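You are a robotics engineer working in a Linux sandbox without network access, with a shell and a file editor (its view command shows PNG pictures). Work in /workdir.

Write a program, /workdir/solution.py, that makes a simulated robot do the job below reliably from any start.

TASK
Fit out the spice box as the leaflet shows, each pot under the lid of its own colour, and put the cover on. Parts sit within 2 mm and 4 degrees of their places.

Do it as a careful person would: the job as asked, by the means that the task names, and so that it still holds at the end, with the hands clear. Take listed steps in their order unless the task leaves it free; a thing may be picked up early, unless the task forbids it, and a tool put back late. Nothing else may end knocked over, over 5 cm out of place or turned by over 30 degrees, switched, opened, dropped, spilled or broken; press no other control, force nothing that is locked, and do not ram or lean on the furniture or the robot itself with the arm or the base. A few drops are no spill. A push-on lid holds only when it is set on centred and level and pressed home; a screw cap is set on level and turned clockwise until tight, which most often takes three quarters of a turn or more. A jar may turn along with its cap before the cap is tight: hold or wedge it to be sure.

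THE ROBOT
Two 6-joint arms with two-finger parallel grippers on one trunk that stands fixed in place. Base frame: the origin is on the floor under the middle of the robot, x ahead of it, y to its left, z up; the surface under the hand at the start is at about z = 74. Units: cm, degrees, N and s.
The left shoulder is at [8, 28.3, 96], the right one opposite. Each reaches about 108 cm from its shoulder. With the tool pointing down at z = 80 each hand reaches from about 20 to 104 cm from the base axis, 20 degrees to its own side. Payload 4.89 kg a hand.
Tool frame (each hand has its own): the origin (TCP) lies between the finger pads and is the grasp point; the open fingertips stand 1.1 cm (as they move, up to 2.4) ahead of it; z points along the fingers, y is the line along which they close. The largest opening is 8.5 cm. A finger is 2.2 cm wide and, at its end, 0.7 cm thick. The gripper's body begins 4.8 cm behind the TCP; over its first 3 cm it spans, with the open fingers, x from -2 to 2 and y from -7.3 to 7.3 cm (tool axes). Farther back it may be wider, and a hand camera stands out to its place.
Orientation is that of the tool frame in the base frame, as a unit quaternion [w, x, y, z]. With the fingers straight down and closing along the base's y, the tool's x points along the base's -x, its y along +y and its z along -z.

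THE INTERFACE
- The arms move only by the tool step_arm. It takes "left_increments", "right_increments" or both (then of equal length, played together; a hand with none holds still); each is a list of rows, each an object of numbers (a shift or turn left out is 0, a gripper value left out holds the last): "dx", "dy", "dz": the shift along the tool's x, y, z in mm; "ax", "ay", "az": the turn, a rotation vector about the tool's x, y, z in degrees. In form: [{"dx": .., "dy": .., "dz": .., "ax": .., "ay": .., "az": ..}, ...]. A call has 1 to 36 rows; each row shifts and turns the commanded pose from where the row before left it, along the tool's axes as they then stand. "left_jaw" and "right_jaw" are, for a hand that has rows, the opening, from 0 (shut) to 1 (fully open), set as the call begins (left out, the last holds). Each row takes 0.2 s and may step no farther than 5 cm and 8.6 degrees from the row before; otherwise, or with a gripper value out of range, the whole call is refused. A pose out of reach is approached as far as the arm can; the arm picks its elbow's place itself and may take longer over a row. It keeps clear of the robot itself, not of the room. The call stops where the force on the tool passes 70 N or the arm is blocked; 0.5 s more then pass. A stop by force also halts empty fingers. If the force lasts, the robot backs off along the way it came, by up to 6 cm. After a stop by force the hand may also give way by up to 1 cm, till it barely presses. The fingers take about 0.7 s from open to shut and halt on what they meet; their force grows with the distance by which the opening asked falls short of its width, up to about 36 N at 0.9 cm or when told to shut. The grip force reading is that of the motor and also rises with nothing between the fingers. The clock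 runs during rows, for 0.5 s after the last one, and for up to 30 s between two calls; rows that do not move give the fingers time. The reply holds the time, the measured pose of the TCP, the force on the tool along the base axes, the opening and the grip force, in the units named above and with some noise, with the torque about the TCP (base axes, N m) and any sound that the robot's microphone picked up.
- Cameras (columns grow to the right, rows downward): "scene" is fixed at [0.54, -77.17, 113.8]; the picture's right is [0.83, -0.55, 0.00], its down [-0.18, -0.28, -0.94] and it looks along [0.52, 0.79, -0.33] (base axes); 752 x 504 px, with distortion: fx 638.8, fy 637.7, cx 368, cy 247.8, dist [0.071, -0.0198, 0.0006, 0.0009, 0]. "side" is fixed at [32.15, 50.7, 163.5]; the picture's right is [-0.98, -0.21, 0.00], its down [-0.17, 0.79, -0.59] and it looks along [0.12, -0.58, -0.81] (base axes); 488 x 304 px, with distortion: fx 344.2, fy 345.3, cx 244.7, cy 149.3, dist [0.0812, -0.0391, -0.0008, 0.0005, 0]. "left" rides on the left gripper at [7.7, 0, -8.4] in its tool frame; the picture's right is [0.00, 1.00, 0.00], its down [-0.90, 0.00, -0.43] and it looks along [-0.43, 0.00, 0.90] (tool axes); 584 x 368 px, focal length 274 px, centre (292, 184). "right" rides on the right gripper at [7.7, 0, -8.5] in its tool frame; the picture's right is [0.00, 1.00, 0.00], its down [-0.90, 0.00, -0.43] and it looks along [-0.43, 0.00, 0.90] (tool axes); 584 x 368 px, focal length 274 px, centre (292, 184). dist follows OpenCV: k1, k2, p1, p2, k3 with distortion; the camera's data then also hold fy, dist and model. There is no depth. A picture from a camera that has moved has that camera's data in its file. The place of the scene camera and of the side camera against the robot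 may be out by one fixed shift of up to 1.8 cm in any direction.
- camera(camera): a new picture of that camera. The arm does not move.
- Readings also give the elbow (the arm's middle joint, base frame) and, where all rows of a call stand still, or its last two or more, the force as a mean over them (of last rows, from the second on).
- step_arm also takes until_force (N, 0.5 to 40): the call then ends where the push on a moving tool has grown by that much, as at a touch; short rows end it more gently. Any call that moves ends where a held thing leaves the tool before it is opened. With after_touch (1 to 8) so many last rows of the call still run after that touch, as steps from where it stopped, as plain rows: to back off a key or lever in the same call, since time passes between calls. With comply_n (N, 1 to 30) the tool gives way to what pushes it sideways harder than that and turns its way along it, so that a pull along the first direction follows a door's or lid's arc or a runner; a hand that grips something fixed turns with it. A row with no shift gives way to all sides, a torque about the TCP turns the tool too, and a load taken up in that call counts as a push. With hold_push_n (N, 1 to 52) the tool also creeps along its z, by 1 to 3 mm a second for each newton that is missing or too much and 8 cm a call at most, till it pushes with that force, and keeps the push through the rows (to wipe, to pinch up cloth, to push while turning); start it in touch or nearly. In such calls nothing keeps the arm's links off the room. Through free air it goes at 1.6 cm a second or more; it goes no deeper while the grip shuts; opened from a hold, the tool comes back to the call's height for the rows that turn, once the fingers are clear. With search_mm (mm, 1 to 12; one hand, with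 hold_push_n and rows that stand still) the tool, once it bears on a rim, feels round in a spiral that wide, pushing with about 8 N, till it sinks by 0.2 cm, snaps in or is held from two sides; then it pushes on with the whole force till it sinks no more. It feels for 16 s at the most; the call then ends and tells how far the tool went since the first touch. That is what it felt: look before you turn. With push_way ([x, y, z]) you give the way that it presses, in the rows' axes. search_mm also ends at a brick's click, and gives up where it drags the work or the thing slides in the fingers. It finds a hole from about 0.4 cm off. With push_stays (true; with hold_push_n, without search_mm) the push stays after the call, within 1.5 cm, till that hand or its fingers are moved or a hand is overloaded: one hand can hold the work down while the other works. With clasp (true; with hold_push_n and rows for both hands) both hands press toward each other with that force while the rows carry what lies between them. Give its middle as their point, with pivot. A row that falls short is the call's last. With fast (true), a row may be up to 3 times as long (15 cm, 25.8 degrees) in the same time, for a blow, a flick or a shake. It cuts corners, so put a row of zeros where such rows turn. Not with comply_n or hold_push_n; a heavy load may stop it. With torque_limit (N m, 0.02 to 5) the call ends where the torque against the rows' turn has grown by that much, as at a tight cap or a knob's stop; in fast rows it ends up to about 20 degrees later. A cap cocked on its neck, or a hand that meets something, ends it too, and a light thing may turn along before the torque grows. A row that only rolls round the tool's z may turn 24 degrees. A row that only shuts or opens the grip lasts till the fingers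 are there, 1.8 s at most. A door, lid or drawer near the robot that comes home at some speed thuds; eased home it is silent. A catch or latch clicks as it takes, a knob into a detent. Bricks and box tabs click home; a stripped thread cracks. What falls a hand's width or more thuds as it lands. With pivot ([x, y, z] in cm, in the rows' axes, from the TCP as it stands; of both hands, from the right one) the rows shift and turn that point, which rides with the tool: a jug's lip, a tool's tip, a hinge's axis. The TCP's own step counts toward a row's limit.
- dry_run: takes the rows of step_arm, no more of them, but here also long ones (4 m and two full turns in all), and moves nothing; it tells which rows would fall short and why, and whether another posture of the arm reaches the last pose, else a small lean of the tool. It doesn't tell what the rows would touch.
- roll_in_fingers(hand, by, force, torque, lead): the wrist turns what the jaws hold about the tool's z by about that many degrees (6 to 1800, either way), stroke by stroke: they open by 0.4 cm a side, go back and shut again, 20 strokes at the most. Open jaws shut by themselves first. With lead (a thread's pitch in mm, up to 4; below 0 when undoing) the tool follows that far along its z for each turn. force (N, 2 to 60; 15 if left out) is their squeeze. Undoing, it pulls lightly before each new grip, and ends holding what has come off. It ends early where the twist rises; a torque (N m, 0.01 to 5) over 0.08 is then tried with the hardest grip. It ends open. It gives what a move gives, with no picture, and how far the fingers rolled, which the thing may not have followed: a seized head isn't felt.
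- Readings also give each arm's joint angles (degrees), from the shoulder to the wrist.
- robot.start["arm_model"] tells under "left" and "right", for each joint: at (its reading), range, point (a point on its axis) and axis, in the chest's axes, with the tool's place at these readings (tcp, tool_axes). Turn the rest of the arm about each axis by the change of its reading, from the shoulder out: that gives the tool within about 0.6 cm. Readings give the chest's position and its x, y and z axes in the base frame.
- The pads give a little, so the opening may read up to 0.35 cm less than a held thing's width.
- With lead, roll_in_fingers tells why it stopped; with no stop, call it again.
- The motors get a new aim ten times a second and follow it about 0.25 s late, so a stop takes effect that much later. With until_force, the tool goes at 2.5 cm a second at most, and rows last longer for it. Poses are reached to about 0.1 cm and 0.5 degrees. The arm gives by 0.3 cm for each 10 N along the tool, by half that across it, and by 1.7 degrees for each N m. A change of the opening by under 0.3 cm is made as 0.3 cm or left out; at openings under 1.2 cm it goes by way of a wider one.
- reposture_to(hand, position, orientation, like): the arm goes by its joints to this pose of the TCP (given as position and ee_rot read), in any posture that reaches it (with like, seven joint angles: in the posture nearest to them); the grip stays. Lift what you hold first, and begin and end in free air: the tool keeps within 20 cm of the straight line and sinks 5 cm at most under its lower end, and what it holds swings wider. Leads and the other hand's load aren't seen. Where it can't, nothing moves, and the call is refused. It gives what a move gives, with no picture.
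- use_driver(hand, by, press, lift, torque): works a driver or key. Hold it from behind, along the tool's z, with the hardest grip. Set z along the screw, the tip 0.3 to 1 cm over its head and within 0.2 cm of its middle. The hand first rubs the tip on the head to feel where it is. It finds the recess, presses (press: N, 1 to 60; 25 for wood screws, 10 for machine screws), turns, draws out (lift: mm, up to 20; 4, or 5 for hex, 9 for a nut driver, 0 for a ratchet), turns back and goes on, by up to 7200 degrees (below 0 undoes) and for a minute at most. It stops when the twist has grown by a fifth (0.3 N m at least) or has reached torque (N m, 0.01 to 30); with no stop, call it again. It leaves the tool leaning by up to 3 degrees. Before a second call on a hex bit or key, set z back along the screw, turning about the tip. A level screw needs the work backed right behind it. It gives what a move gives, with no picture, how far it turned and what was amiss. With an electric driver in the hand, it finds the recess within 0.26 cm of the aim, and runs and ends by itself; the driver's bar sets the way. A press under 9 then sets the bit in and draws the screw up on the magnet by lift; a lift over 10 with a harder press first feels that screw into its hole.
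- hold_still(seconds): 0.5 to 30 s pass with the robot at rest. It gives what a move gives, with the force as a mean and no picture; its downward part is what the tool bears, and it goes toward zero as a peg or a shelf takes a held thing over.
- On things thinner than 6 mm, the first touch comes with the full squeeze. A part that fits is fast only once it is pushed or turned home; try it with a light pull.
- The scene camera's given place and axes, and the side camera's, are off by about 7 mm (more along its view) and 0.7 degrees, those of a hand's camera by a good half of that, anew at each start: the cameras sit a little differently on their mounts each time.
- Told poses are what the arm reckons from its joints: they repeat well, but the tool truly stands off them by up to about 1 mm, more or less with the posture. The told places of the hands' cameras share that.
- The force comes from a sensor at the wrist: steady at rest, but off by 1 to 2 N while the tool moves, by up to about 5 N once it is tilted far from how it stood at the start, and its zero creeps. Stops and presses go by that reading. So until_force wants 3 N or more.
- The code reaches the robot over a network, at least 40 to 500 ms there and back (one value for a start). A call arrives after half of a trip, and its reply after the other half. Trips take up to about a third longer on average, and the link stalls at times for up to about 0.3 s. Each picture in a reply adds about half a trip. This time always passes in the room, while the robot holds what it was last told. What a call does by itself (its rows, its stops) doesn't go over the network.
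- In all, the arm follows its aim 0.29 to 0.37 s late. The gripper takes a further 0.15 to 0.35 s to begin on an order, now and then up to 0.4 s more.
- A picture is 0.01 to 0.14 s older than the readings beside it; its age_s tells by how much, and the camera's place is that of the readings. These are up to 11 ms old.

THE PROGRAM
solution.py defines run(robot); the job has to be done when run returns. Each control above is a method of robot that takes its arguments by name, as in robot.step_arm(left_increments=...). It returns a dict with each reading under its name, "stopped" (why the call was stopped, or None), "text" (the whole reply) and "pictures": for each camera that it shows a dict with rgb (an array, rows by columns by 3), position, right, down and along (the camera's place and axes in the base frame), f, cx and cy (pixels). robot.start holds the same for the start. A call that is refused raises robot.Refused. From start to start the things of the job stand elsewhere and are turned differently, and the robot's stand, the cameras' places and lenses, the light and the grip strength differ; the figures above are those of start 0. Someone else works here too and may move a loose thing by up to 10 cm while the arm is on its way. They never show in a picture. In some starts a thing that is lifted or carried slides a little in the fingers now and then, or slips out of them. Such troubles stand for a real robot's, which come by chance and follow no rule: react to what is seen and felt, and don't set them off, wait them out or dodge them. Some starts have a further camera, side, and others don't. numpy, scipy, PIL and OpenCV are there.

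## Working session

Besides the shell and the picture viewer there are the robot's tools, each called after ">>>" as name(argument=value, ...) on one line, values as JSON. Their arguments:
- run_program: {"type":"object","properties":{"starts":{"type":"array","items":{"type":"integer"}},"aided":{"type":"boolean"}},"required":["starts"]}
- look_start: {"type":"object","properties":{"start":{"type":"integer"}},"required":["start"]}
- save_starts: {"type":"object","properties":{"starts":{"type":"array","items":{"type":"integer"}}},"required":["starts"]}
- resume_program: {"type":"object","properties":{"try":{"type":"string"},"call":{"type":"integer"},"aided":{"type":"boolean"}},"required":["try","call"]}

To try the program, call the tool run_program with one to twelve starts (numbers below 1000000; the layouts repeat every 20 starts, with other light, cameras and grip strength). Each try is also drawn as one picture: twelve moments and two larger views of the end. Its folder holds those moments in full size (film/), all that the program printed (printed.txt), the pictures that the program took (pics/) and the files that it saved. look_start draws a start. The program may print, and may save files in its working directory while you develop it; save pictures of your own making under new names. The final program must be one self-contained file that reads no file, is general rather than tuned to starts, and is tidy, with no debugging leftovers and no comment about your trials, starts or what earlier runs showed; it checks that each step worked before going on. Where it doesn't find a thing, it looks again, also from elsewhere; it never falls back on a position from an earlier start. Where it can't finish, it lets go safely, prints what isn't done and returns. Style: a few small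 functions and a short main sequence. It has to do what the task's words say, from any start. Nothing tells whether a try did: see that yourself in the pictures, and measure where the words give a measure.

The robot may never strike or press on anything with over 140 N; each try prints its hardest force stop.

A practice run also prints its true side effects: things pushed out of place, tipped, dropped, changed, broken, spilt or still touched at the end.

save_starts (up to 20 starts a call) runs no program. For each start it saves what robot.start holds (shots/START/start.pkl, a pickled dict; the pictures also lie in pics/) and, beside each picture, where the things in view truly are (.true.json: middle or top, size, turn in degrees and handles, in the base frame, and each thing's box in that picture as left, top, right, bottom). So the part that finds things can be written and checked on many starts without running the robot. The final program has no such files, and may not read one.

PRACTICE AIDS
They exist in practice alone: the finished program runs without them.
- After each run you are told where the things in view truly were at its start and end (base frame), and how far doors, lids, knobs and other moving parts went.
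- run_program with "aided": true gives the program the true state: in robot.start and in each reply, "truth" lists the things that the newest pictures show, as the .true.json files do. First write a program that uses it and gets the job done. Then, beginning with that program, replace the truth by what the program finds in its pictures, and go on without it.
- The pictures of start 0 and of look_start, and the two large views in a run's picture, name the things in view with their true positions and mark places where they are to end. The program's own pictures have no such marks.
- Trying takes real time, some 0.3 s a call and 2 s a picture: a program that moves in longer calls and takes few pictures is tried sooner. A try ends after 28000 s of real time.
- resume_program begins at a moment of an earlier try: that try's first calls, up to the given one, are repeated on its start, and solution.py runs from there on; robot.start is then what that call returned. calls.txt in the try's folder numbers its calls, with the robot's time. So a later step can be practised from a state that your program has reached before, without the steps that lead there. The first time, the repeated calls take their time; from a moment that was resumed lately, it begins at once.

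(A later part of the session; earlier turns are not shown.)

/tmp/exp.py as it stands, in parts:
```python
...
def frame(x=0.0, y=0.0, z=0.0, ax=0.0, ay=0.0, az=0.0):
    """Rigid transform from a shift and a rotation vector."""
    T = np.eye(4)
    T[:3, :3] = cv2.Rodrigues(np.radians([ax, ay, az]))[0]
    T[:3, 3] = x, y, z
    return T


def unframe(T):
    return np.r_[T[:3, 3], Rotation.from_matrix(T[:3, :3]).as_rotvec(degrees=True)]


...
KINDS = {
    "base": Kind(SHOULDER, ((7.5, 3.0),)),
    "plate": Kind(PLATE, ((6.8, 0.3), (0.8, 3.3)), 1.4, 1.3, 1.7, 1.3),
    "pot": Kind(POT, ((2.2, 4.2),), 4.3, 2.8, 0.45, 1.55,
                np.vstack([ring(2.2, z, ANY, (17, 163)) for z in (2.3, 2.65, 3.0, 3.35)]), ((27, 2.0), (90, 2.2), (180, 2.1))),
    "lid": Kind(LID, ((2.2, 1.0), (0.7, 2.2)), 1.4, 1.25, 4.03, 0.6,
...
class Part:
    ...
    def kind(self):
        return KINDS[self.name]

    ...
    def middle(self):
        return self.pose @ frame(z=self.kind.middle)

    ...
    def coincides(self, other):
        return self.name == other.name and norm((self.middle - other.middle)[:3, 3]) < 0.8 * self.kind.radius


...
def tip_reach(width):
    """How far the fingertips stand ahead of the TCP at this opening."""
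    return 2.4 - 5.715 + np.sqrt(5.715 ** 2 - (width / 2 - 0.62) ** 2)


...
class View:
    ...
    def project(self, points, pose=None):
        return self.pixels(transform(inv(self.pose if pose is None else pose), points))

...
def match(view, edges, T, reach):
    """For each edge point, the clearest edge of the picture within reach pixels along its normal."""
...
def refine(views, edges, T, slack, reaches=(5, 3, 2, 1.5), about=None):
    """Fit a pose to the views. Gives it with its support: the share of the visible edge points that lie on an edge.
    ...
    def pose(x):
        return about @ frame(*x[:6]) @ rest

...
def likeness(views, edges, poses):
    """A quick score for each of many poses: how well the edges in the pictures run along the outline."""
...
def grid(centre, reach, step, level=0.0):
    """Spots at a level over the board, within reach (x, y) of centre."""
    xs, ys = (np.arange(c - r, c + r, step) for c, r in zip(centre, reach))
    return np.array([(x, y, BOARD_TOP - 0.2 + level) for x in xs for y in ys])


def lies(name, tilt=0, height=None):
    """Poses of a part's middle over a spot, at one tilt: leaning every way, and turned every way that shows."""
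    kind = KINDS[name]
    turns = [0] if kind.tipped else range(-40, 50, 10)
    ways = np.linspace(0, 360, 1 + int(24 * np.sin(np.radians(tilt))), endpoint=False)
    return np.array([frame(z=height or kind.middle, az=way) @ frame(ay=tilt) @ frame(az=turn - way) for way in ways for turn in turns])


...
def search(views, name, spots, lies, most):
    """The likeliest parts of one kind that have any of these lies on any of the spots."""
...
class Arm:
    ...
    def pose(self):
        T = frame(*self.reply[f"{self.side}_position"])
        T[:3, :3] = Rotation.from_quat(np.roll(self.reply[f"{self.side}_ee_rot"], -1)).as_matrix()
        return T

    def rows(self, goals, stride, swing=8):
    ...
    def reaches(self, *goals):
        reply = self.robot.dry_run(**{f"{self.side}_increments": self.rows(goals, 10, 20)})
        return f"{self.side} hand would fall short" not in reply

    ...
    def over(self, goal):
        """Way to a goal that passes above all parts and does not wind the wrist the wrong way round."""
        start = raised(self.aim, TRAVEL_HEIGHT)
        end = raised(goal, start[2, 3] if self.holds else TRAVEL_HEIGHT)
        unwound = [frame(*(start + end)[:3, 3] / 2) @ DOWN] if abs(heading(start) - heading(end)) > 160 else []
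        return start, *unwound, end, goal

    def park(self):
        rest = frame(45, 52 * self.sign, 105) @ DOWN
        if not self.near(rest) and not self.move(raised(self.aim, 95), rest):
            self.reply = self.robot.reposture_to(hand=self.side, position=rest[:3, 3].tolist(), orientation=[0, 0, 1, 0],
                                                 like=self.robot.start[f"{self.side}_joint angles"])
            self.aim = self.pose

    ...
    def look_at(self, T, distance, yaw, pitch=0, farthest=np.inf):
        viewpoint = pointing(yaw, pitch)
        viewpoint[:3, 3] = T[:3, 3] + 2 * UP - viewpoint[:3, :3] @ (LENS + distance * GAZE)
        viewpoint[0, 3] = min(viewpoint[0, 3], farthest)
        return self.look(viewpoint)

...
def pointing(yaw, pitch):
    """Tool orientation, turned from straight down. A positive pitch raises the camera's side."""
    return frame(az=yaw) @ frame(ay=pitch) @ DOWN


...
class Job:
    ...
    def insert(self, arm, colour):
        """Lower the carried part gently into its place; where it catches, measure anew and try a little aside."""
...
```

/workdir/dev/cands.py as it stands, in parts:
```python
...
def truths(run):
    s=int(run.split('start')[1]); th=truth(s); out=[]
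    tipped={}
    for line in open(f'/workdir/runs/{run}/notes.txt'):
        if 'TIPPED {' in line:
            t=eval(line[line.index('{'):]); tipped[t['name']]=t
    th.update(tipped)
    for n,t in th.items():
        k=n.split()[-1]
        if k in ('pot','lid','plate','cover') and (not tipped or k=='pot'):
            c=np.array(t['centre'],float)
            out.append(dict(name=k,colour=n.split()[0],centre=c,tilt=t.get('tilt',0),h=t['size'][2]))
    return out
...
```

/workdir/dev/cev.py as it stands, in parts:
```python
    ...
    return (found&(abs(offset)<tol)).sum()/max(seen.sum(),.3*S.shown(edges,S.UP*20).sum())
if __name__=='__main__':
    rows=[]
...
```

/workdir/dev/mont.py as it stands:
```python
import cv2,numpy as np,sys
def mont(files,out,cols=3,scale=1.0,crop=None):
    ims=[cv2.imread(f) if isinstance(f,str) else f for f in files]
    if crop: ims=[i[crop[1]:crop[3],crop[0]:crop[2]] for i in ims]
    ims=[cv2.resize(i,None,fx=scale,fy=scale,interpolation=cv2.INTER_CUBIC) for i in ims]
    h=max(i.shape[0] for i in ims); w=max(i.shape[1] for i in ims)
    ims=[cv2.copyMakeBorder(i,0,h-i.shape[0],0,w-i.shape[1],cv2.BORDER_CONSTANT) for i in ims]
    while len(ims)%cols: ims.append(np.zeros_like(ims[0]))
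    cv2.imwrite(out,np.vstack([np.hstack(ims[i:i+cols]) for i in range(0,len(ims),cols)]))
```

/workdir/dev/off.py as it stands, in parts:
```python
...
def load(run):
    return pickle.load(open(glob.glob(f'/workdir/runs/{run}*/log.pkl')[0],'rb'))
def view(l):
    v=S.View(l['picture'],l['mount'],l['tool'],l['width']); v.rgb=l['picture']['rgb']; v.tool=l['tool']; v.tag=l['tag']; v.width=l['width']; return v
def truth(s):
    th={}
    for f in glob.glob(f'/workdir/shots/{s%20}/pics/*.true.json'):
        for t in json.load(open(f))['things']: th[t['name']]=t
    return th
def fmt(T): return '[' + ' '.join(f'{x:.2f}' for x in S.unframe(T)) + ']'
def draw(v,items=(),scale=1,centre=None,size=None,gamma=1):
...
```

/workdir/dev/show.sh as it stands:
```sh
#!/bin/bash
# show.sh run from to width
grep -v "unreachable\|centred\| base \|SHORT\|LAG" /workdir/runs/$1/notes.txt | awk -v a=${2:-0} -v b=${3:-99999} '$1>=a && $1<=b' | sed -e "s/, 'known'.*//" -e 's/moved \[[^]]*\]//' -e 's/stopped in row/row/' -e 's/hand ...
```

>>> run_program(starts=[31], aided=true)

```text
start 31: the program ran to its end; ended at 47 s after 70 calls; force stops 0; side effects: none; picture: runs/017_start31/film.png
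truly, at the start (base frame, cm): well plate middle [59.8, 37.4, 76.5], turned 116.0 degrees; red spice pot middle [61.7, 13.7, 77.0], turned -94.0 degrees; red pot lid middle [31.6, 20.6, 76.0], turned -77.0 degrees; green spice pot middle [58.6, 21.5, 77.0], turned 59.0 degrees; green pot lid middle [43.1, -0.7, 76.0], turned 97.0 degrees; blue spice pot middle [44.1, 26.8, 77.0], turned -38.0 degrees; blue pot lid middle [29.9, -26.0, 75.8], turned -135.0 degrees; white spice pot middle [36.1, 0.1, 77.0], turned -22.0 degrees; white pot lid middle [36.6, 46.5, 76.0], turned -67.0 degrees; spice box cover middle [49.2, -15.5, 78.4], turned 16.0 degrees; spice box base middle [48.5, 10.0, 76.4], turned -90.0 degrees; blue felt board middle [46.5, 10.0, 74.4], turned -90.0 degrees; spice box leaflet middle [79.4, 11.7, 87.3], turned -90.0 degrees; brass paperweight middle [47.0, 72.5, 74.8], turned 100.0 degrees; red pill case middle [38.0, 72.5, 74.9], turned 90.0 degrees; green trinket case middle [57.0, 76.0, 74.8], turned -96.0 degrees
truly, at the end (base frame, cm): well plate middle [59.8, 37.4, 76.5], turned 116.0 degrees; red spice pot middle [61.7, 13.7, 77.0], turned -94.0 degrees; red pot lid middle [31.6, 20.6, 76.0], turned -77.0 degrees; green spice pot middle [58.6, 21.5, 77.0], turned 59.0 degrees; green pot lid middle [43.1, -0.7, 76.0], turned 97.0 degrees; blue spice pot middle [44.1, 26.8, 77.0], turned -38.0 degrees; blue pot lid middle [29.9, -26.0, 75.8], turned -135.0 degrees; white spice pot middle [36.1, 0.1, 77.0], turned -22.0 degrees; white pot lid middle [36.6, 46.5, 76.0], turned -67.0 degrees; spice box cover middle [49.2, -15.5, 78.4], turned 16.0 degrees; blue felt board middle [46.5, 10.0, 74.4], turned -90.0 degrees; spice box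 base middle [48.5, 10.0, 76.4], turned -90.0 degrees; brass paperweight middle [47.0, 72.5, 74.8], turned 100.0 degrees; red pill case middle [38.0, 72.5, 74.9], turned 90.0 degrees; green trinket case middle [57.0, 76.0, 74.8], turned -96.0 degrees; brown mailer right inner wall middle [43.0, 80.3, 74.1], turned to 0.0 degrees (shut 90.0, open 0.0)
truly, parts that move: brown mailer right inner wall turns from 90 (shut) to 0 (open) degrees: 0 at the start, 0 to 0 on the way, 0 at the end; brown mailer right wall top turns from 90 (shut) to 0 (open) degrees: 0 at the start, 0 to 0 on the way, 0 at the end
part 30.5 -25.9 at [  30.2  -26.3   85.6   89.9 -155.8   -0.4] [5.1, -18.1, 0.0, 150.7, 132.4, 89.9, -54.9]
 pitch 10 +++++
 pitch 20 +++++
 pitch 30 +++++
part 30.5 -32 at [  30.2  -32.4   85.6   89.9 -155.8   -0.4] [-9.6, -25.2, 0.0, 154.1, 128.6, 89.9, -69.5]
 pitch 10 +++++
 pitch 20 +++++
 pitch 30 +++++
part 30.5 -15 at [  30.2  -15.5   85.6   89.9 -155.8   -0.4] [25.6, -4.9, 0.0, 141.5, 136.4, 89.7, -34.4]
 pitch 10 +++++
 pitch 20 +++++
 pitch 30 +++++
part 30.5 -3 at [  30.2   -3.5   85.6   89.9 -155.8   -0.4] [40.6, 8.4, 0.0, 127.6, 136.0, 89.7, -19.4]
 pitch 10 +++++
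 pitch 20 +++++
 pitch 30 +++++
```

```bash
cd /workdir/dev && awk '$1>=1186 && $1<=1187' ../runs/016_start31/notes.txt | cut -c14-150 | awk 'NR>14' | sed 's/unreachable//' | paste - - ; grep "SHORT" ../runs/016_start31/notes.txt | head -3 | cut -c1-600
```

```text
 0.30 [28.38 -25.91 78.03 -0.12 -38.46 0.07]	 0.30 [29.11 -25.91 78.43 -0.12 -18.46 0.04]
 0.32 [28.39 -25.80 78.03 2.34 -38.25 -15.02]	 0.32 [29.10 -26.02 78.42 4.84 -18.37 -14.18]
 0.32 [28.39 -26.02 78.03 -2.57 -38.22 15.15]	 0.32 [29.10 -25.80 78.42 -5.09 -18.34 14.27]
 0.33 [29.06 -26.12 78.40 9.80 -18.07 -28.40]	 0.33 [29.06 -25.70 78.40 -10.05 -18.01 28.49]
 0.34 [29.01 -26.20 78.37 14.76 -17.54 -42.62]	 0.34 [29.01 -25.61 78.37 -15.00 -17.46 42.71]
 0.36 [28.43 -25.70 78.05 4.79 -37.60 -30.10]	 0.36 [28.43 -26.12 78.05 -5.02 -37.53 30.23]
 0.36 [28.93 -26.27 78.33 19.73 -16.80 -56.83]	 0.36 [28.93 -25.55 78.32 -19.96 -16.68 56.93]
 0.39 [28.84 -26.31 78.28 24.69 -15.81 -71.04]	 0.39 [28.84 -25.51 78.28 -24.91 -15.67 71.13]
 0.45 [28.49 -25.61 78.09 7.24 -36.48 -45.16]	 0.45 [28.49 -26.20 78.09 -7.46 -36.39 45.29]
 0.47 [28.75 -26.33 78.23 29.65 -14.58 -85.23]	 0.47 [28.75 -26.33 78.23 -14.75 -30.01 90.28]
 0.48 [28.75 -25.49 78.23 14.57 -30.20 -90.15]	 0.48 [28.75 -25.49 78.23 -29.85 -14.40 85.33]
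 0.52 [28.56 -25.55 78.13 9.69 -34.89 -60.20]	 0.52 [28.56 -26.27 78.13 -9.90 -34.77 60.33]
 0.52 [28.65 -26.31 78.18 -12.33 -32.65 75.33]	 0.52 [28.65 -25.51 78.17 12.13 -32.81 -75.20]
 0.60 [29.43 -25.91 78.69 -0.13 -8.46 0.03]	TEP lid blue
1215.1 p153 SHORT left [30.48 -26.38 85.59 115.70 -137.89 -0.00] [30.30 -25.78 86.71 -7.74 -179.72 -0.00] ['chest position: [-0.03, -0.01, 96.02]', 'chest axes: [[1.0, 0.0, 0.0], [0.0, 1.0, 0.0], [0.0, 0.0, 1.0]]']
1280.6 p157 SHORT left [30.48 -26.36 85.52 115.70 -137.89 -0.00] [30.45 -25.78 86.92 6.82 179.41 0.36] ['chest position: [-0.03, -0.01, 96.02]', 'chest axes: [[1.0, 0.0, 0.0], [0.0, 1.0, 0.0], [0.0, 0.0, 1.0]]']
1346.4 p161 SHORT left [30.47 -26.36 85.57 115.70 -137.89 -0.00] [30.35 -25.86 86.88 -6.84 -179.75 0.54] ['chest position: [-0.03, -0.01, 96.02]', 'chest axes: [[1.0, 0.0, 0.0], [0.0, 1.0, 0.0], [0.0, 0.0, 1.0]]']
```

```bash
cd /workdir/dev && cp lib.py /tmp/exp.py && cat >> /tmp/exp.py <<'E'

def run(robot):
    job = Job(robot)
    job.left.park(); job.right.park()
    arm = job.right
    part = Part("lid", frame(30.56, -25.92, 74.88, ay=-28.5))
    arm.look_at(part.pose, 19, -60)
    arm.look_at(part.pose, 19, 60)
    print('at', unframe(arm.pose).round(1), arm.reply['right_joint angles'])
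    for pitch in (0, 10, 20):
        tips = frame(z=part.kind.tip + 1.1 * abs(np.sin(np.radians(pitch)))) @ pointing(0, pitch)
        tool = part.pose @ tips @ frame(z=-tip_reach(1.4))
        way = *arm.over(tool @ frame(z=-5)), tool
        r = robot.dry_run(right_increments=arm.rows(way, 10, 20))
        print(pitch, arm.reaches(*way), type(r), str(r)[:700])
E
cp /tmp/exp.py ../solution.py; sed -n 436,447p ../runs/016_start31/calls.txt
```

```text
436 1181.3 s camera
437 1186.3 s step_arm
438 1186.7 s camera
439 1187.6 s dry_run
440 1188.0 s dry_run
441 1188.5 s dry_run
442 1189.0 s dry_run
443 1189.5 s dry_run
444 1189.9 s dry_run
445 1190.3 s dry_run
446 1190.8 s dry_run
447 1191.2 s dry_run
```

>>> run_program(starts=[31], aided=true)

```text
start 31: the program ran to its end; ended at 18 s after 12 calls; force stops 0; side effects: none; picture: runs/018_start31/film.png
truly, at the start (base frame, cm): well plate middle [59.8, 37.4, 76.5], turned 116.0 degrees; red spice pot middle [61.7, 13.7, 77.0], turned -94.0 degrees; red pot lid middle [31.6, 20.6, 76.0], turned -77.0 degrees; green spice pot middle [58.6, 21.5, 77.0], turned 59.0 degrees; green pot lid middle [43.1, -0.7, 76.0], turned 97.0 degrees; blue spice pot middle [44.1, 26.8, 77.0], turned -38.0 degrees; blue pot lid middle [29.9, -26.0, 75.8], turned -135.0 degrees; white spice pot middle [36.1, 0.1, 77.0], turned -22.0 degrees; white pot lid middle [36.6, 46.5, 76.0], turned -67.0 degrees; spice box cover middle [49.2, -15.5, 78.4], turned 16.0 degrees; spice box base middle [48.5, 10.0, 76.4], turned -90.0 degrees; blue felt board middle [46.5, 10.0, 74.4], turned -90.0 degrees; spice box leaflet middle [79.4, 11.7, 87.3], turned -90.0 degrees; brass paperweight middle [47.0, 72.5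, 74.8], turned 100.0 degrees; red pill case middle [38.0, 72.5, 74.9], turned 90.0 degrees; green trinket case middle [57.0, 76.0, 74.8], turned -96.0 degrees
truly, at the end (base frame, cm): well plate middle [59.8, 37.4, 76.5], turned 116.0 degrees; red spice pot middle [61.7, 13.7, 77.0], turned -94.0 degrees; red pot lid middle [31.6, 20.6, 76.0], turned -77.0 degrees; green spice pot middle [58.6, 21.5, 77.0], turned 59.0 degrees; green pot lid middle [43.1, -0.7, 76.0], turned 97.0 degrees; blue spice pot middle [44.1, 26.8, 77.0], turned -38.0 degrees; blue pot lid middle [29.9, -26.0, 75.8], turned -135.0 degrees; white spice pot middle [36.1, 0.1, 77.0], turned -22.0 degrees; white pot lid middle [36.6, 46.5, 76.0], turned -67.0 degrees; spice box cover middle [49.2, -15.5, 78.4], turned 16.0 degrees; brass paperweight middle [47.0, 72.5, 74.8], turned 100.0 degrees; red pill case middle [38.0, 72.5, 74.9], turned 90.0 degrees; green trinket case middle [57.0, 76.0, 74.8], turned -96.0 degrees; blue felt board middle [46.5, 10.0, 74.4], turned -90.0 degrees; spice box base middle [48.5, 10.0, 76.4], turned -90.0 degrees; brown mailer right inner wall middle [43.0, 80.3, 74.1], turned to 0.0 degrees (shut 90.0, open 0.0)
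truly, parts that move: brown mailer right inner wall turns from 90 (shut) to 0 (open) degrees: 0 at the start, 0 to 0 on the way, 0 at the end; brown mailer right wall top turns from 90 (shut) to 0 (open) degrees: 0 at the start, 0 to 0 on the way, 0 at the end
at [  30.3  -26.3   85.6   89.9 -155.7   -0.2] [5.2, -17.9, 0.0, 150.6, 132.3, 90.1, -54.7]
0 False <class 'dict'> {'stopped': None, 'text': "right hand would fall short: row 3, 4, 5, 6, 7 (row 3: the arm would meet the robot's body; short by 0.4 cm and 6.0 degrees; another posture of the arm reaches the last pose)", 'right hand would fall short': "row 3, 4, 5, 6, 7 (row 3: the arm would meet the robot's body; short by 0.4 cm and 6.0 degrees; another posture of the arm reaches the last pose)", 'truth': [{'name': 'well plate', 'centre': [59.8, 37.4, 76.5], 'size': [11.9, 11.9, 3.3], 'yaw': 116.0, 'tilt': 0, 'foot_top_z': [74.9, 78.2]}, {'name': 'red spice pot', 'centre': [61.7, 13.7, 77.0], 'size': [4.4, 4.4, 4.2], 'yaw': -94.0, 'tilt': 0, 'foot_top_z': [74.9, 79.1]}, {'name': 'red pot lid', 'centre': [31
10 False <class 'dict'> {'stopped': None, 'text': "right hand would fall short: row 4, 5, 6, 7 (row 4: the arm would meet the robot's body; short by 0.3 cm and 7.0 degrees; another posture of the arm reaches the last pose)", 'right hand would fall short': "row 4, 5, 6, 7 (row 4: the arm would meet the robot's body; short by 0.3 cm and 7.0 degrees; another posture of the arm reaches the last pose)", 'truth': [{'name': 'well plate', 'centre': [59.8, 37.4, 76.5], 'size': [11.9, 11.9, 3.3], 'yaw': 116.0, 'tilt': 0, 'foot_top_z': [74.9, 78.2]}, {'name': 'red spice pot', 'centre': [61.7, 13.7, 77.0], 'size': [4.4, 4.4, 4.2], 'yaw': -94.0, 'tilt': 0, 'foot_top_z': [74.9, 79.1]}, {'name': 'red pot lid', 'centre': [31.6,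 20
20 False <class 'dict'> {'stopped': None, 'text': "right hand would fall short: row 7 (row 7: the arm would meet the robot's body; short by 5.2 cm and 0.0 degrees; no clear posture reaches the last pose from here; it does with the tool turned by [-15.0, 0.0, -2.0] degrees about the base axes)", 'right hand would fall short': "row 7 (row 7: the arm would meet the robot's body; short by 5.2 cm and 0.0 degrees; no clear posture reaches the last pose from here; it does with the tool turned by [-15.0, 0.0, -2.0] degrees about the base axes)", 'truth': [{'name': 'well plate', 'centre': [59.8, 37.4, 76.5], 'size': [11.9, 11.9, 3.3], 'yaw': 116.0, 'tilt': 0, 'foot_top_z': [74.9, 78.2]}, {'name': 'red spice pot', 'centre':
```

```bash
cd /workdir/dev && cp lib.py /tmp/exp.py && cat >> /tmp/exp.py <<'E'

def run(robot):
    job = Job(robot)
    job.left.park(); job.right.park()
    arm = job.right
    out = open('probe.txt', 'w')
    for x, y, lean in ((30.5, -25.9, -28.5), (30.5, -33, -28.5), (30.5, -40, -28.5), (30.5, -18, -28.5), (30.5, -8, -28.5), (31, -26, 0), (28, -26, 0)):
        part = Part("lid", frame(x, y, 74.85, ay=lean))
        arm.look_at(part.pose, 19, 60)
        print('part', x, y, lean, 'at', unframe(arm.pose).round(1), arm.reply['right_joint angles'], file=out)
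        for pitch in (-30, -20, 0, 20, 30):
            row = ''
            for yaw in (-90, -60, -30, 0, 30, 60, 90):
                tips = frame(z=part.kind.tip + 1.1 * abs(np.sin(np.radians(pitch)))) @ pointing(yaw, pitch)
                tool = part.pose @ tips @ frame(z=-tip_reach(1.4))
                way = *arm.over(tool @ frame(z=-5)), tool
                r = robot.dry_run(right_increments=arm.rows(way, 10, 20))['text']
                row += '+' if 'would fall short' not in r else 'p' if 'another posture' in r else '-'
            print(' pitch %3d' % pitch, row, file=out)
    out.close()
E
cp /tmp/exp.py ../solution.py
```

```text
(no output)
```

>>> run_program(starts=[31], aided=true)

```text
start 31: the program ran to its end; ended at 141 s after 261 calls; force stops 0; side effects: none; picture: runs/019_start31/film.png
truly, at the start (base frame, cm): well plate middle [59.8, 37.4, 76.5], turned 116.0 degrees; red spice pot middle [61.7, 13.7, 77.0], turned -94.0 degrees; red pot lid middle [31.6, 20.6, 76.0], turned -77.0 degrees; green spice pot middle [58.6, 21.5, 77.0], turned 59.0 degrees; green pot lid middle [43.1, -0.7, 76.0], turned 97.0 degrees; blue spice pot middle [44.1, 26.8, 77.0], turned -38.0 degrees; blue pot lid middle [29.9, -26.0, 75.8], turned -135.0 degrees; white spice pot middle [36.1, 0.1, 77.0], turned -22.0 degrees; white pot lid middle [36.6, 46.5, 76.0], turned -67.0 degrees; spice box cover middle [49.2, -15.5, 78.4], turned 16.0 degrees; spice box base middle [48.5, 10.0, 76.4], turned -90.0 degrees; blue felt board middle [46.5, 10.0, 74.4], turned -90.0 degrees; spice box leaflet middle [79.4, 11.7, 87.3], turned -90.0 degrees; brass paperweight middle [47.0, 72.5, 74.8], turned 100.0 degrees; red pill case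 middle [38.0, 72.5, 74.9], turned 90.0 degrees; green trinket case middle [57.0, 76.0, 74.8], turned -96.0 degrees
truly, at the end (base frame, cm): well plate middle [59.8, 37.4, 76.5], turned 116.0 degrees; red spice pot middle [61.7, 13.7, 77.0], turned -94.0 degrees; red pot lid middle [31.6, 20.6, 76.0], turned -77.0 degrees; green spice pot middle [58.6, 21.5, 77.0], turned 59.0 degrees; green pot lid middle [43.1, -0.7, 76.0], turned 97.0 degrees; blue spice pot middle [44.1, 26.8, 77.0], turned -38.0 degrees; blue pot lid middle [29.9, -26.0, 75.8], turned -135.0 degrees; white spice pot middle [36.1, 0.1, 77.0], turned -22.0 degrees; white pot lid middle [36.6, 46.5, 76.0], turned -67.0 degrees; spice box cover middle [49.2, -15.5, 78.4], turned 16.0 degrees; brass paperweight middle [47.0, 72.5, 74.8], turned 100.0 degrees; red pill case middle [38.0, 72.5, 74.9], turned 90.0 degrees; green trinket case middle [57.0, 76.0, 74.8], turned -96.0 degrees; brown mailer right inner wall middle [43.0, 80.3, 74.1], turned to 0.0 degrees (shut 90.0, open 0.0); blue felt board middle [46.5, 10.0, 74.4], turned -90.0 degrees; spice box base middle [48.5, 10.0, 76.4], turned -90.0 degrees
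truly, parts that move: brown mailer right inner wall turns from 90 (shut) to 0 (open) degrees: 0 at the start, 0 to 0 on the way, 0 at the end; brown mailer right wall top turns from 90 (shut) to 0 (open) degrees: 0 at the start, 0 to 0 on the way, 0 at the end
```

```bash
cat /workdir/runs/019_start31/probe.txt
```

```text
part 30.5 -25.9 -28.5 at [  30.2  -26.3   85.6   90.  -155.9   -0.2] [5.2, -18.3, 0.0, 150.8, 132.4, 90.0, -54.8]
 pitch -30 pp-----
 pitch -20 -------
 pitch   0 ppppppp
 pitch  20 --p-++-
 pitch  30 -p-++++
part 30.5 -33 -28.5 at [  30.2  -33.4   85.6   89.8 -155.9   -0. ] [-11.9, -26.2, 0.0, 154.5, 128.2, 90.0, -71.9]
 pitch -30 -p-----
 pitch -20 p------
 pitch   0 -------
 pitch  20 ---pppp
 pitch  30 --p-+--
part 30.5 -40 -28.5 at [  30.2  -40.4   85.6   89.9 -155.8   -0. ] [-29.7, -30.5, 0.0, 156.0, 125.4, 90.1, -89.7]
 pitch -30 p------
 pitch -20 -------
 pitch   0 -------
 pitch  20 ---pp--
 pitch  30 -----pp
part 30.5 -18 -28.5 at [  30.3  -18.5   85.6   90.  -155.9   -0.2] [20.8, -8.3, 0.0, 144.3, 136.0, 90.0, -39.2]
 pitch -30 ++-----
 pitch -20 ++-----
 pitch   0 -------
 pitch  20 -p-++++
 pitch  30 -p+++++
part 30.5 -8 -28.5 at [  30.2   -8.4   85.6   90.  -155.9   -0.2] [35.3, 3.3, 0.0, 133.6, 136.8, 89.9, -24.7]
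 pitch -30 ++-----
 pitch -20 ++---pp
 pitch   0 +++++++
 pitch  20 p++++++
 pitch  30 -p+++++
part 31 -26 0 at [  30.7  -26.5   85.6   90.  -155.9   -0.2] [4.8, -17.4, 0.0, 150.3, 132.8, 90.0, -55.2]
 pitch -30 ++-p-p-
 pitch -20 ++-ppp-
 pitch   0 +++++++
 pitch  20 -++++++
 pitch  30 -++++++
part 28 -26 0 at [  27.8  -26.4   85.6   90.  -155.9   -0.2] [5.6, -23.3, 0.0, 153.3, 130.0, 90.0, -54.4]
 pitch -30 ++p---p
 pitch -20 ++-pppp
 pitch   0 +++++++
 pitch  20 p++++++
 pitch  30 p++++++
```

```bash
cd /workdir/dev && python3 - <<'E'
from off import *
for s in range(20):
    th=truth(s)
    b=th['blue felt board']['centre'] if 'blue felt board' in th else [t for n,t in th.items() if 'board' in n][0]['centre']
    out=[]
    for n,t in th.items():
        if ('pot' in n or 'plate' in n or 'cover' in n):
            c=t['centre']
            if t.get('tilt',0)>3 or c[0]<33 or c[0]>88: out.append(f"{n.replace(' spice','').replace(' pot lid',' lid')} {c[0]},{c[1]} t{t.get('tilt')}")
    print(s,b[:2],'; '.join(out))
E
```

```text
0 [46.5, 0.0] red pot 32.2,-12.1 t0; green lid 35.3,-37.8 t25
1 [66.5, 0.0] blue lid 57.1,-37.6 t29
2 [51.5, 5.0] green pot 68.4,1.6 t26; blue lid 43.1,-33.1 t21; spice box cover 65.3,-28.5 t5
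3 [46.5, -5.0] well plate 55.1,32.5 t7; green pot 32.2,-4.1 t0; blue pot 33.7,32.9 t26; white pot 32.5,-11.5 t0
4 [51.5, 5.0] spice box cover 66.2,-26.2 t7
5 [46.5, -10.0] red lid 31.5,-3.6 t0; green pot 43.8,28.8 t16
6 [71.5, -5.0] spice box cover 83.4,-36.2 t6
7 [76.5, 0.0] red lid 92.0,16.9 t0; green pot 92.0,26.8 t0; blue lid 59.9,-19.9 t29
8 [46.5, 0.0] red pot 29.6,-18.8 t27; red lid 31.5,27.5 t0; green lid 31.5,-33.2 t0; blue pot 31.1,16.0 t0
9 [51.5, -5.0] 
10 [46.5, 0.0] green pot 32.5,4.8 t0; blue lid 31.1,-2.4 t0
11 [46.5, 10.0] red lid 31.6,20.6 t0; blue lid 29.9,-26.0 t31
12 [56.5, 10.0] spice box cover 69.2,-23.2 t5
13 [76.5, 0.0] well plate 82.5,37.5 t7; green lid 65.8,-37.6 t28; blue pot 59.5,7.6 t24; white lid 67.0,39.0 t5
14 [56.5, 5.0] red lid 51.8,43.6 t17; green lid 46.1,-32.6 t28
15 [66.5, 0.0] red lid 57.8,38.6 t17
16 [56.5, -5.0] green pot 39.5,-5.2 t25; blue pot 44.3,33.0 t24
17 [71.5, -5.0] white lid 56.5,32.9 t23
18 [51.5, 10.0] blue lid 35.8,-27.9 t23
19 [51.5, -5.0] blue pot 56.6,33.7 t17
```

```bash
cd /workdir/dev && cat > v1.py <<'E'
from off import *
L=load('016_start41')
c=np.array([70.1,-7.8,77.1])
def ok(i):
    v=view(L[i]); p=v.project(c[None])[0]; return 30<p[0]<550 and 30<p[1]<340 and v.free[int(p[1]),int(p[0])]
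idx=[i for i in range(173,233) if ok(i)]
idx=[i for i in idx if i<188]+[230,231,232]
print(idx)
ims=[draw(view(L[i]),[],centre=c,size=110,scale=4) for i in idx[:10]]
while len(ims)<10: ims.append(ims[0]*0)
cv2.imwrite('/tmp/a.png',np.vstack([np.hstack(ims[:5]),np.hstack(ims[5:])]))
E
python3 v1.py; for r in 35 40; do echo == $r; ./show.sh 016_start$r 0 99999 170 | grep -B1 -A0 "xxxx"; ./show.sh 016_start$r 0 99999 170 | grep "DROP\|HUNT\|cand\|MISHAP\|TIPPED"; done
```

```text
[173, 174, 175, 177, 178, 179, 180, 184, 185, 186, 187, 230, 231, 232]
== 35
 145.7 p030 DROP (plate, None) [69.5   5.95]
 145.7 p030 MISHAP practice drop
 227.0 p045 HUNT plate {trail: [68.1, -0.0, 86.5], truth: [{name: well plate, centre: [70.2, 9.0, 78.6], tilt: 21}]
 227.0 p045  cand [70.3  8.6 77.4] 21 0.85 [0. 0.]
 227.0 p045  cand [67.9 -0.5 77.4] 5 0.27 [0. 0.]
 227.0 p045  cand [71.2 10.3 74.7] 40 0.24 [0. 0.]
 320.6 p054 DROP (pot, red) [69.74  3.42]
 320.6 p054 MISHAP practice drop
 463.1 p077 HUNT pot {trail: [74.6, 6.8, 88.0], truth: [{name: red spice pot, centre: [65.3, 3.3, 78.5], tilt: 51}]
 463.1 p077  cand [65.3  3.4 78.5] 50 0.63 [ 0.81 -0.26]
 463.1 p077  cand [63.8  3.4 75.9] 14 0.41 [ 0.15 -0.68]
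 463.1 p077  cand [66.1  2.4 77.1] 42 0.41 [ 0.15 -0.58]
 600.4 p090 DROP (pot, green) [69.11 -0.92]
 600.4 p090 MISHAP practice drop
 734.5 p115 HUNT pot {trail: [74.4, -3.9, 88.0], truth: [{name: green spice pot, centre: [65.1, 3.3, 78.5], tilt: 49}]
 734.5 p115  cand [65.1  3.4 78.6] 47 0.65 [-0.32 -0.43]
 734.5 p115  cand [72.5 -3.3 76.2] 97 0.45 [ 0.13 -0.46]
 734.5 p115  cand [64.6  3.4 76.9] 97 0.44 [ 0.17 -0.72]
 860.0 p126 MISHAP the pot does not go in
1015.6 p149 DROP (pot, blue) [64.64 -1.81]
1015.6 p149 MISHAP practice drop
1059.7 p161  found pot [59.2 -1.1 77.0 0 -88 0] 0.81 [-0.19  0.4 ] TIPPED
1111.7 p164 MISHAP the pot has to be set down first
1315.1 p193 DROP (lid, red) [71.33  6.47]
1315.1 p193 MISHAP practice drop
1431.2 p214 MISHAP the lid has been moved
1516.2 p229 DROP (lid, green) [71.81 -2.54]
1516.2 p229 MISHAP practice drop
1742.8 p264 DROP (cover, None) [67.6  -6.49]
1742.8 p264 MISHAP practice drop
1806.4 p279 HUNT cover {trail: [66.9, -0.1, 90.1], truth: [{name: spice box cover, centre: [68.1, -9.0, 80.8], tilt: 24}]
1806.4 p279  cand [68.2 -8.4 79.7] 24 0.92 [0. 0.]
1806.4 p279  cand [79.1  2.6 80.8] 40 0.37 [0. 0.]
1806.4 p279  cand [68.5 -7.2 78.5] 39 0.34 [0. 0.]
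1855.5 p282 MISHAP the cover has to be set down first
== 40
 184.5 p032 MISHAP the left hand was held up: row 5 (left hand): the held thing left the tool; the commanded pose is now the measured one
 311.8 p049 DROP (plate, None) [48.    2.63]
 311.8 p049 MISHAP practice drop
 423.1 p066 HUNT plate {trail: [48.0, -3.4, 86.7], truth: [{name: well plate, centre: [47.9, 4.7, 79.5], tilt: 0}]
 423.1 p066  cand [47.8  4.8 78.1] 0 0.82 [0. 0.]
 423.1 p066  cand [48.1 -1.1 77.1] 21 0.29 [0. 0.]
 423.1 p066  cand [48.1  5.1 77. ] 25 0.29 [0. 0.]
 523.5 p075 MISHAP the right hand was held up: row 6 (right hand): the held thing left the tool; the commanded pose is now the measured one
1000.5 p131 DROP (lid, blue) [44.4  -2.48]
1000.5 p131 MISHAP practice drop
1208.8 p160 DROP (cover, None) [50.24 -8.37]
1208.8 p160 MISHAP practice drop
1286.7 p175 HUNT cover {trail: [48.4, -2.8, 90.2], truth: [{name: spice box cover, centre: [51.6, -11.2, 80.8], tilt: 23}]
1286.7 p175  cand [ 51.4 -10.6  79.6] 24 0.72 [0. 0.]
1286.7 p175  cand [ 51.3 -11.1  80.2] 16 0.34 [0. 0.]
1286.7 p175  cand [49.1  0.6 78.6] 28 0.33 [0. 0.]
1339.5 p178 MISHAP the cover has to be set down first
1429.9 p194 MISHAP the cover is not where it was
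```

View /tmp/a.png

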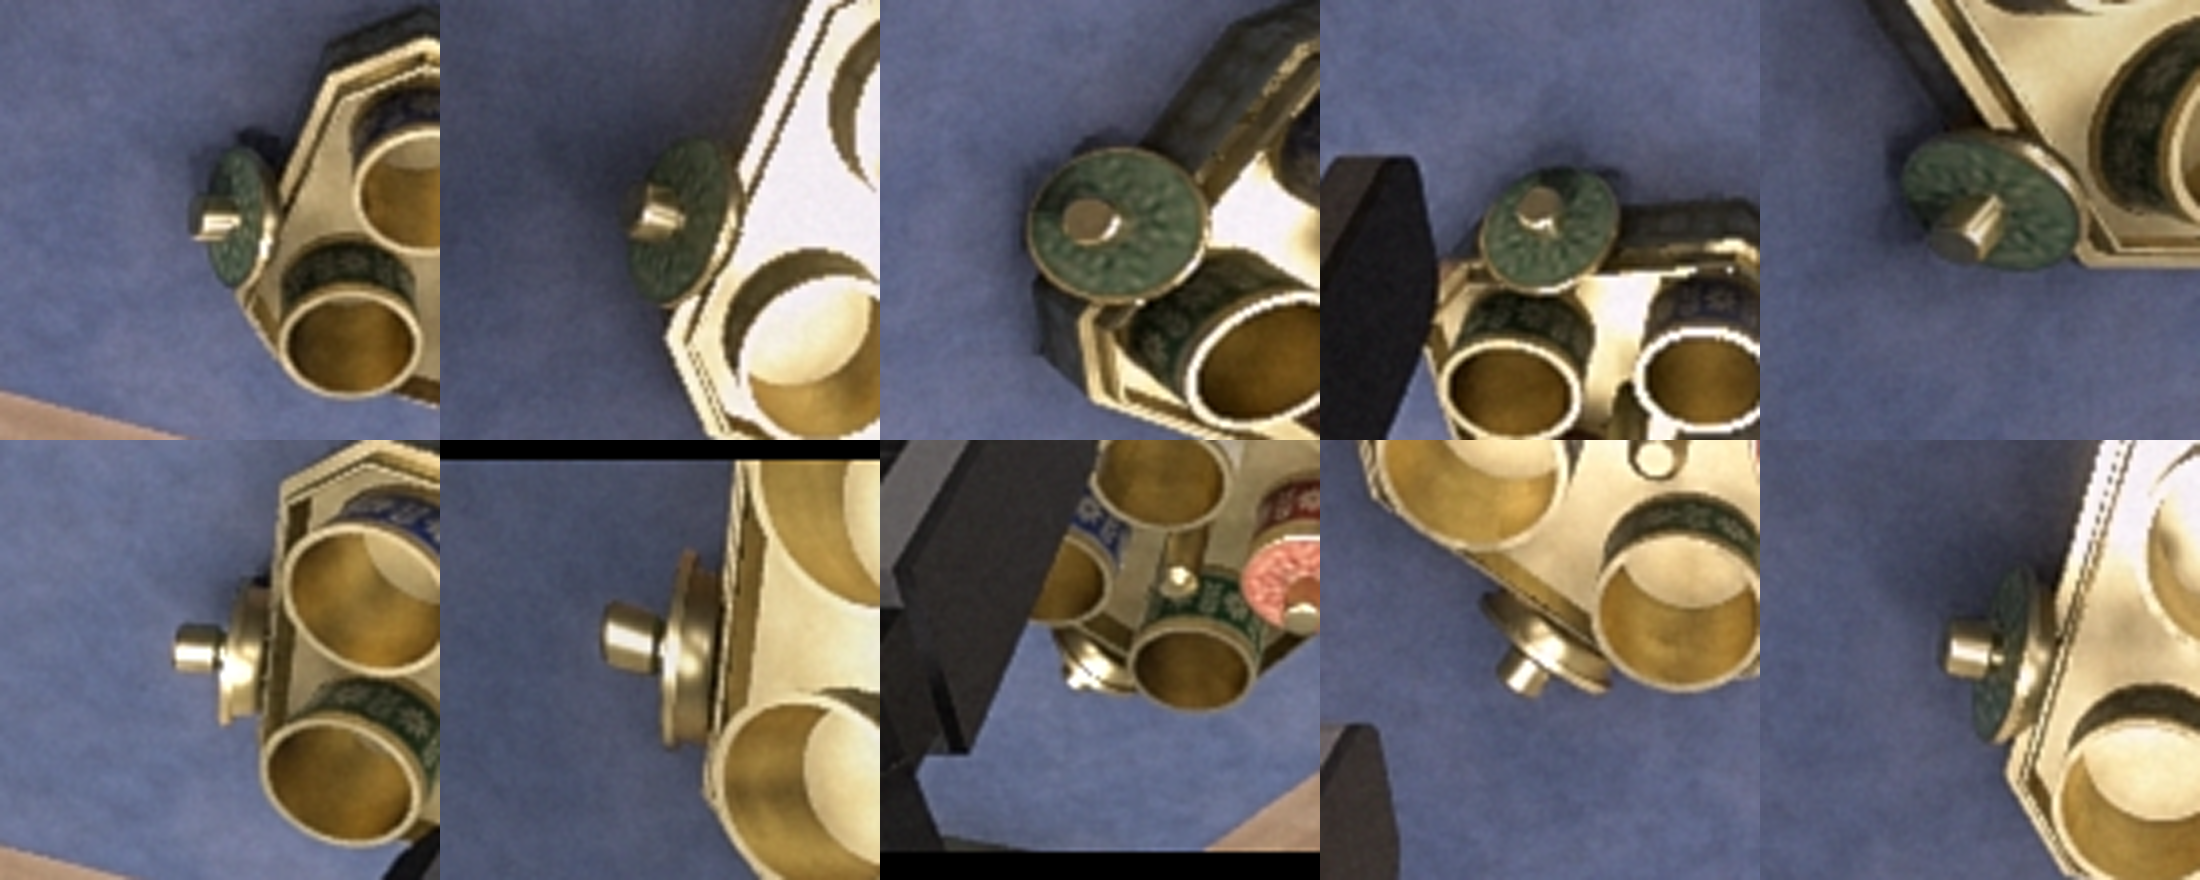

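```bash
cd /workdir/dev && cat > h1.py <<'E'
from off import *
import sys,re,ast
def heap(views,name,centre,known):
    kind=S.KINDS[name]
    spots=np.vstack([S.grid(centre,(11,11),0.5,level) for level in np.arange(0,6.5,0.7)])
    spots=spots[np.any([np.linalg.norm(spots[:,:2]-p.middle[:2,3],axis=1)<p.kind.radius+kind.radius for p in known],0)]
    for p in known: spots=spots[(np.linalg.norm(spots-p.pose[:3,3],axis=1)>2)|(p.name!=name)]
    tilts=range(0,181,20) if kind.tipped else (0,10,20,30,40)
    return [p for tilt in tilts for p in S.search(views,name,spots,S.lies(name,tilt),5)]
def hunts(run):
    for ln in open(f'/workdir/runs/{run}/notes.txt'):
        if ' HUNT ' in ln:
            d=ast.literal_eval(ln[ln.index('{'):]); yield int(ln.split()[1][1:]),ln.split()[3],d
if __name__=='__main__':
  for run,p in [a.split(':') for a in sys.argv[1:]]:
    L=load(run); i,name,d=[h for h in hunts(run) if h[0]==int(p)][0]
    known=[S.Part(n,S.frame(*x)) for n,x in d['known']]
    sv=[j for j in range(i) if 'survey' in L[j]['tag'].split('/')[:2] or L[j]['tag'].startswith('survey')][-12:]
    V=[view(L[j]) for j in sv+[i-2,i-1,i]]
    t=time.time(); F=sorted(heap(V,name,d['trail'][:2],known),key=lambda p:-p.support)
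    print(run,p,name,len(V),round(time.time()-t),d['truth'])
    out=[]
    for q in F:
        if len(out)<3 and not any(np.linalg.norm((q.middle-o.middle)[:3,3])<0.5 for o in out) and not any(q.coincides(k) for k in known):
            out.append(q); print('  ',q.middle[:3,3].round(1),round(np.degrees(np.arccos(q.pose[2,2]))),round(q.support,2),q.tint)
E
python3 - <<'E'
import sys; sys.path.insert(0,'/workdir/dev')
from off import *
L=load('016_start41'); print([ (i,L[i]['tag']) for i in (172,173,184,185)])
E
(python3 h1.py 016_start41:187 016_start41:56 016_start35:77 > /tmp/o1 2>&1 &  python3 h1.py 016_start31:108 016_start35:115 016_start40:175 > /tmp/o2 2>&1; wait); cat /tmp/o1 /tmp/o2
```

```text
[(172, 'pick/advance/assemble'), (173, 'survey/assemble/run'), (184, 'survey/assemble/run'), (185, 'look_at/hunt/_hn')]
Still running in the background as job /tmp/bash_jobs.1000/91f9b5bb87d4 (pid 5504).
```

```bash
cat /tmp/o1 /tmp/o2; top -bn1 | head -12; free -g; echo $OMP_NUM_THREADS $OPENBLAS_NUM_THREADS
```

```text
016_start41 187 lid 15 205 [{'name': 'green pot lid', 'centre': [70.1, -7.8, 77.1], 'tilt': 68}]
   [62.5  1.3 76.7] 111 0.44 [ 0.08 -0.21]
   [73.7  1.5 79. ] 117 0.41 [ 0.24 -0.5 ]
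   [61.7 -0.3 77.1] 88 0.39 [ 0.08 -0.23]
016_start41 56 pot 15 168 [{'name': 'green spice pot', 'centre': [71.7, -3.1, 78.7], 'tilt': 70}]
   [71.6 -3.  78.6] 70 0.7 [-0.13 -0.35]
   [71.1 -2.6 78.9] 81 0.39 [-0.16 -0.35]
   [70.1 -2.1 78. ] 64 0.36 [ 0.2  -0.52]
016_start35 77 pot 15 207 [{'name': 'red spice pot', 'centre': [65.3, 3.3, 78.5], 'tilt': 51}]
   [65.3  3.4 78.5] 51 0.64 [ 0.59 -0.3 ]
   [65.1  3.5 77.9] 37 0.41 [ 0.41 -0.34]
   [64.8  3.8 77. ] 13 0.37 [ 0.3  -0.53]
top - 13:35:10 up  7:31,  0 users,  load average: 1.14, 1.27, 1.10
Tasks: 84 total, 2 running, 82 sleep, 0 d-sleep, 0 stopped, 0 zombie
%Cpu(s): 51.2 us,  0.0 sy,  0.0 ni, 46.3 id,  0.0 wa,  0.0 hi,  2.4 si,  0.0 st 
MiB Mem :   3984.7 total,   2585.3 free,   1442.6 used,    161.7 buff/cache     
MiB Swap:      0.0 total,      0.0 free,      0.0 used.   2542.1 avail Mem 

  PID USER      PR  NI    VIRT    RES    SHR S  %CPU  %MEM     TIME+ COMMAND
 5512 agent     20   0 1590632   1.1g  55592 R 104.2  29.4  16:21.50 python3.13
  440 root      20   0   24716  19100   5648 S   5.0   0.5   2:00.78 python3.13
    1 root      10 -10   65832  13572   9916 S   0.0   0.3   1:54.64 process_a+
    2 root      20   0       0      0      0 S   0.0   0.0   0:00.01 kthreadd
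    3 root      20   0       0      0      0 S   0.0   0.0   0:00.00 pool_work+
               total        used        free      shared  buff/cache   available
Mem:               3           1           2           0           0           2
Swap:              0           0           0
```

```bash
cd /workdir/dev; cat /tmp/o2; kill 5512; cat > ext.py <<'E'
# cut the hunts out of the big logs
from h1 import *
import os
os.makedirs('hunts',exist_ok=True)
for run in sys.argv[1:]:
    L=load(run); seen=[]
    for i,name,d in hunts(run):
        key=(name,[np.round(t['centre']).tolist() for t in d['truth']])
        if key in seen: continue
        seen.append(key)
        sv=[j for j in range(i) if L[j]['tag'].startswith('survey')][-12:]
        hv=[j for j in range(sv[-1],i+1) if 'hunt' in L[j]['tag']]
        pickle.dump(dict(name=name,d=d,logs=[L[j] for j in sv+hv],after=L[i+1:i+4]),open(f'hunts/{run}_{i}.pkl','wb'))
        print(run,i,name,d['truth'])
    del L
E
python3 ext.py 016_start31 016_start35 016_start40 016_start41 2>&1 | cut -c1-200
cat > v1.py <<'E'
from off import *
for f in ('016_start41_187','016_start31_108'):
    H=pickle.load(open(f'hunts/{f}.pkl','rb')); V=[view(l) for l in H['logs']]; t=H['d']['truth'][0]
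    k=S.KINDS['lid']
    P=np.array([S.frame(*t['centre'])@S.frame(az=w)@S.frame(ay=t['tilt'])@S.frame(z=-1.1) for w in range(0,360,4)])
    sc=S.likeness(V,k.edges,P); T0=P[sc.argmax()]
    T,s=S.refine(V,k.edges,T0,(.2,.2,.2,5,5,1))
    print(f,fmt(T0),sc.max(),fmt(T),s,'likeness',S.likeness(V,k.edges,T[None]))
    ims=[]
    for v in V:
        p=v.project(np.array([t['centre']]))[0]
        if 10<p[0]<574 and 10<p[1]<358:
            _,_,found,seen,off=S.match(v,k.edges,T,2.5)
            print('  seen',seen.sum(),'ok',(found&(abs(off)<1)).sum(),'like',S.likeness([v],k.edges,T[None]))
            ims.append(draw(v,[(k.edges,T)],centre=np.array(t['centre']),size=80,scale=4))
    ims=(ims+[ims[0]*0]*12)[:12]
    cv2.imwrite(f'/tmp/{f}.png',np.vstack([np.hstack(ims[:6]),np.hstack(ims[6:])]))
cv2.imwrite('/tmp/a.png',np.vstack([cv2.imread(f'/tmp/{f}.png') for f in ('016_start41_187','016_start31_108')]))
E
python3 v1.py
```

```text
016_start31 43 plate [{'name': 'well plate', 'centre': [51.2, 16.3, 80.0], 'tilt': 7}]
016_start31 108 lid [{'name': 'red pot lid', 'centre': [48.6, 14.3, 79.1], 'tilt': 70}]
016_start35 45 plate [{'name': 'well plate', 'centre': [70.2, 9.0, 78.6], 'tilt': 21}]
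016_start35 77 pot [{'name': 'red spice pot', 'centre': [65.3, 3.3, 78.5], 'tilt': 51}]
016_start35 279 cover [{'name': 'spice box cover', 'centre': [68.1, -9.0, 80.8], 'tilt': 24}]
016_start40 66 plate [{'name': 'well plate', 'centre': [47.9, 4.7, 79.5], 'tilt': 0}]
016_start40 175 cover [{'name': 'spice box cover', 'centre': [51.6, -11.2, 80.8], 'tilt': 23}]
016_start41 56 pot [{'name': 'green spice pot', 'centre': [71.7, -3.1, 78.7], 'tilt': 70}]
016_start41 187 lid [{'name': 'green pot lid', 'centre': [70.1, -7.8, 77.1], 'tilt': 68}]
016_start41_187 [70.14 -6.78 76.69 53.96 52.11 -80.00] 0.40512437390907624 [70.04 -6.62 76.68 51.77 50.89 -80.39] 0.4678111587982833 likeness [0.41]
  seen 90 ok 42 like [0.28]
  seen 90 ok 33 like [0.29]
  seen 92 ok 68 like [0.41]
  seen 0 ok 0 like [0.]
  seen 91 ok 42 like [0.35]
  seen 91 ok 46 like [0.31]
  seen 2 ok 1 like [0.03]
  seen 5 ok 3 like [0.04]
  seen 47 ok 22 like [-0.06]
  seen 19 ok 5 like [0.07]
  seen 82 ok 28 like [0.23]
  seen 90 ok 37 like [0.3]
016_start31_108 [47.69 13.81 78.72 -17.09 68.53 24.40] 0.35643761293913806 [47.76 13.82 78.52 -17.67 66.06 25.44] 0.4035947712418301 likeness [0.33]
  seen 0 ok 0 like [0.]
  seen 5 ok 0 like [0.03]
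  seen 53 ok 15 like [-0.07]
  seen 12 ok 6 like [0.03]
  seen 91 ok 32 like [0.34]
  seen 76 ok 37 like [0.2]
  seen 84 ok 36 like [0.18]
  seen 91 ok 35 like [0.42]
  seen 75 ok 34 like [0.21]
  seen 75 ok 35 like [0.21]
```

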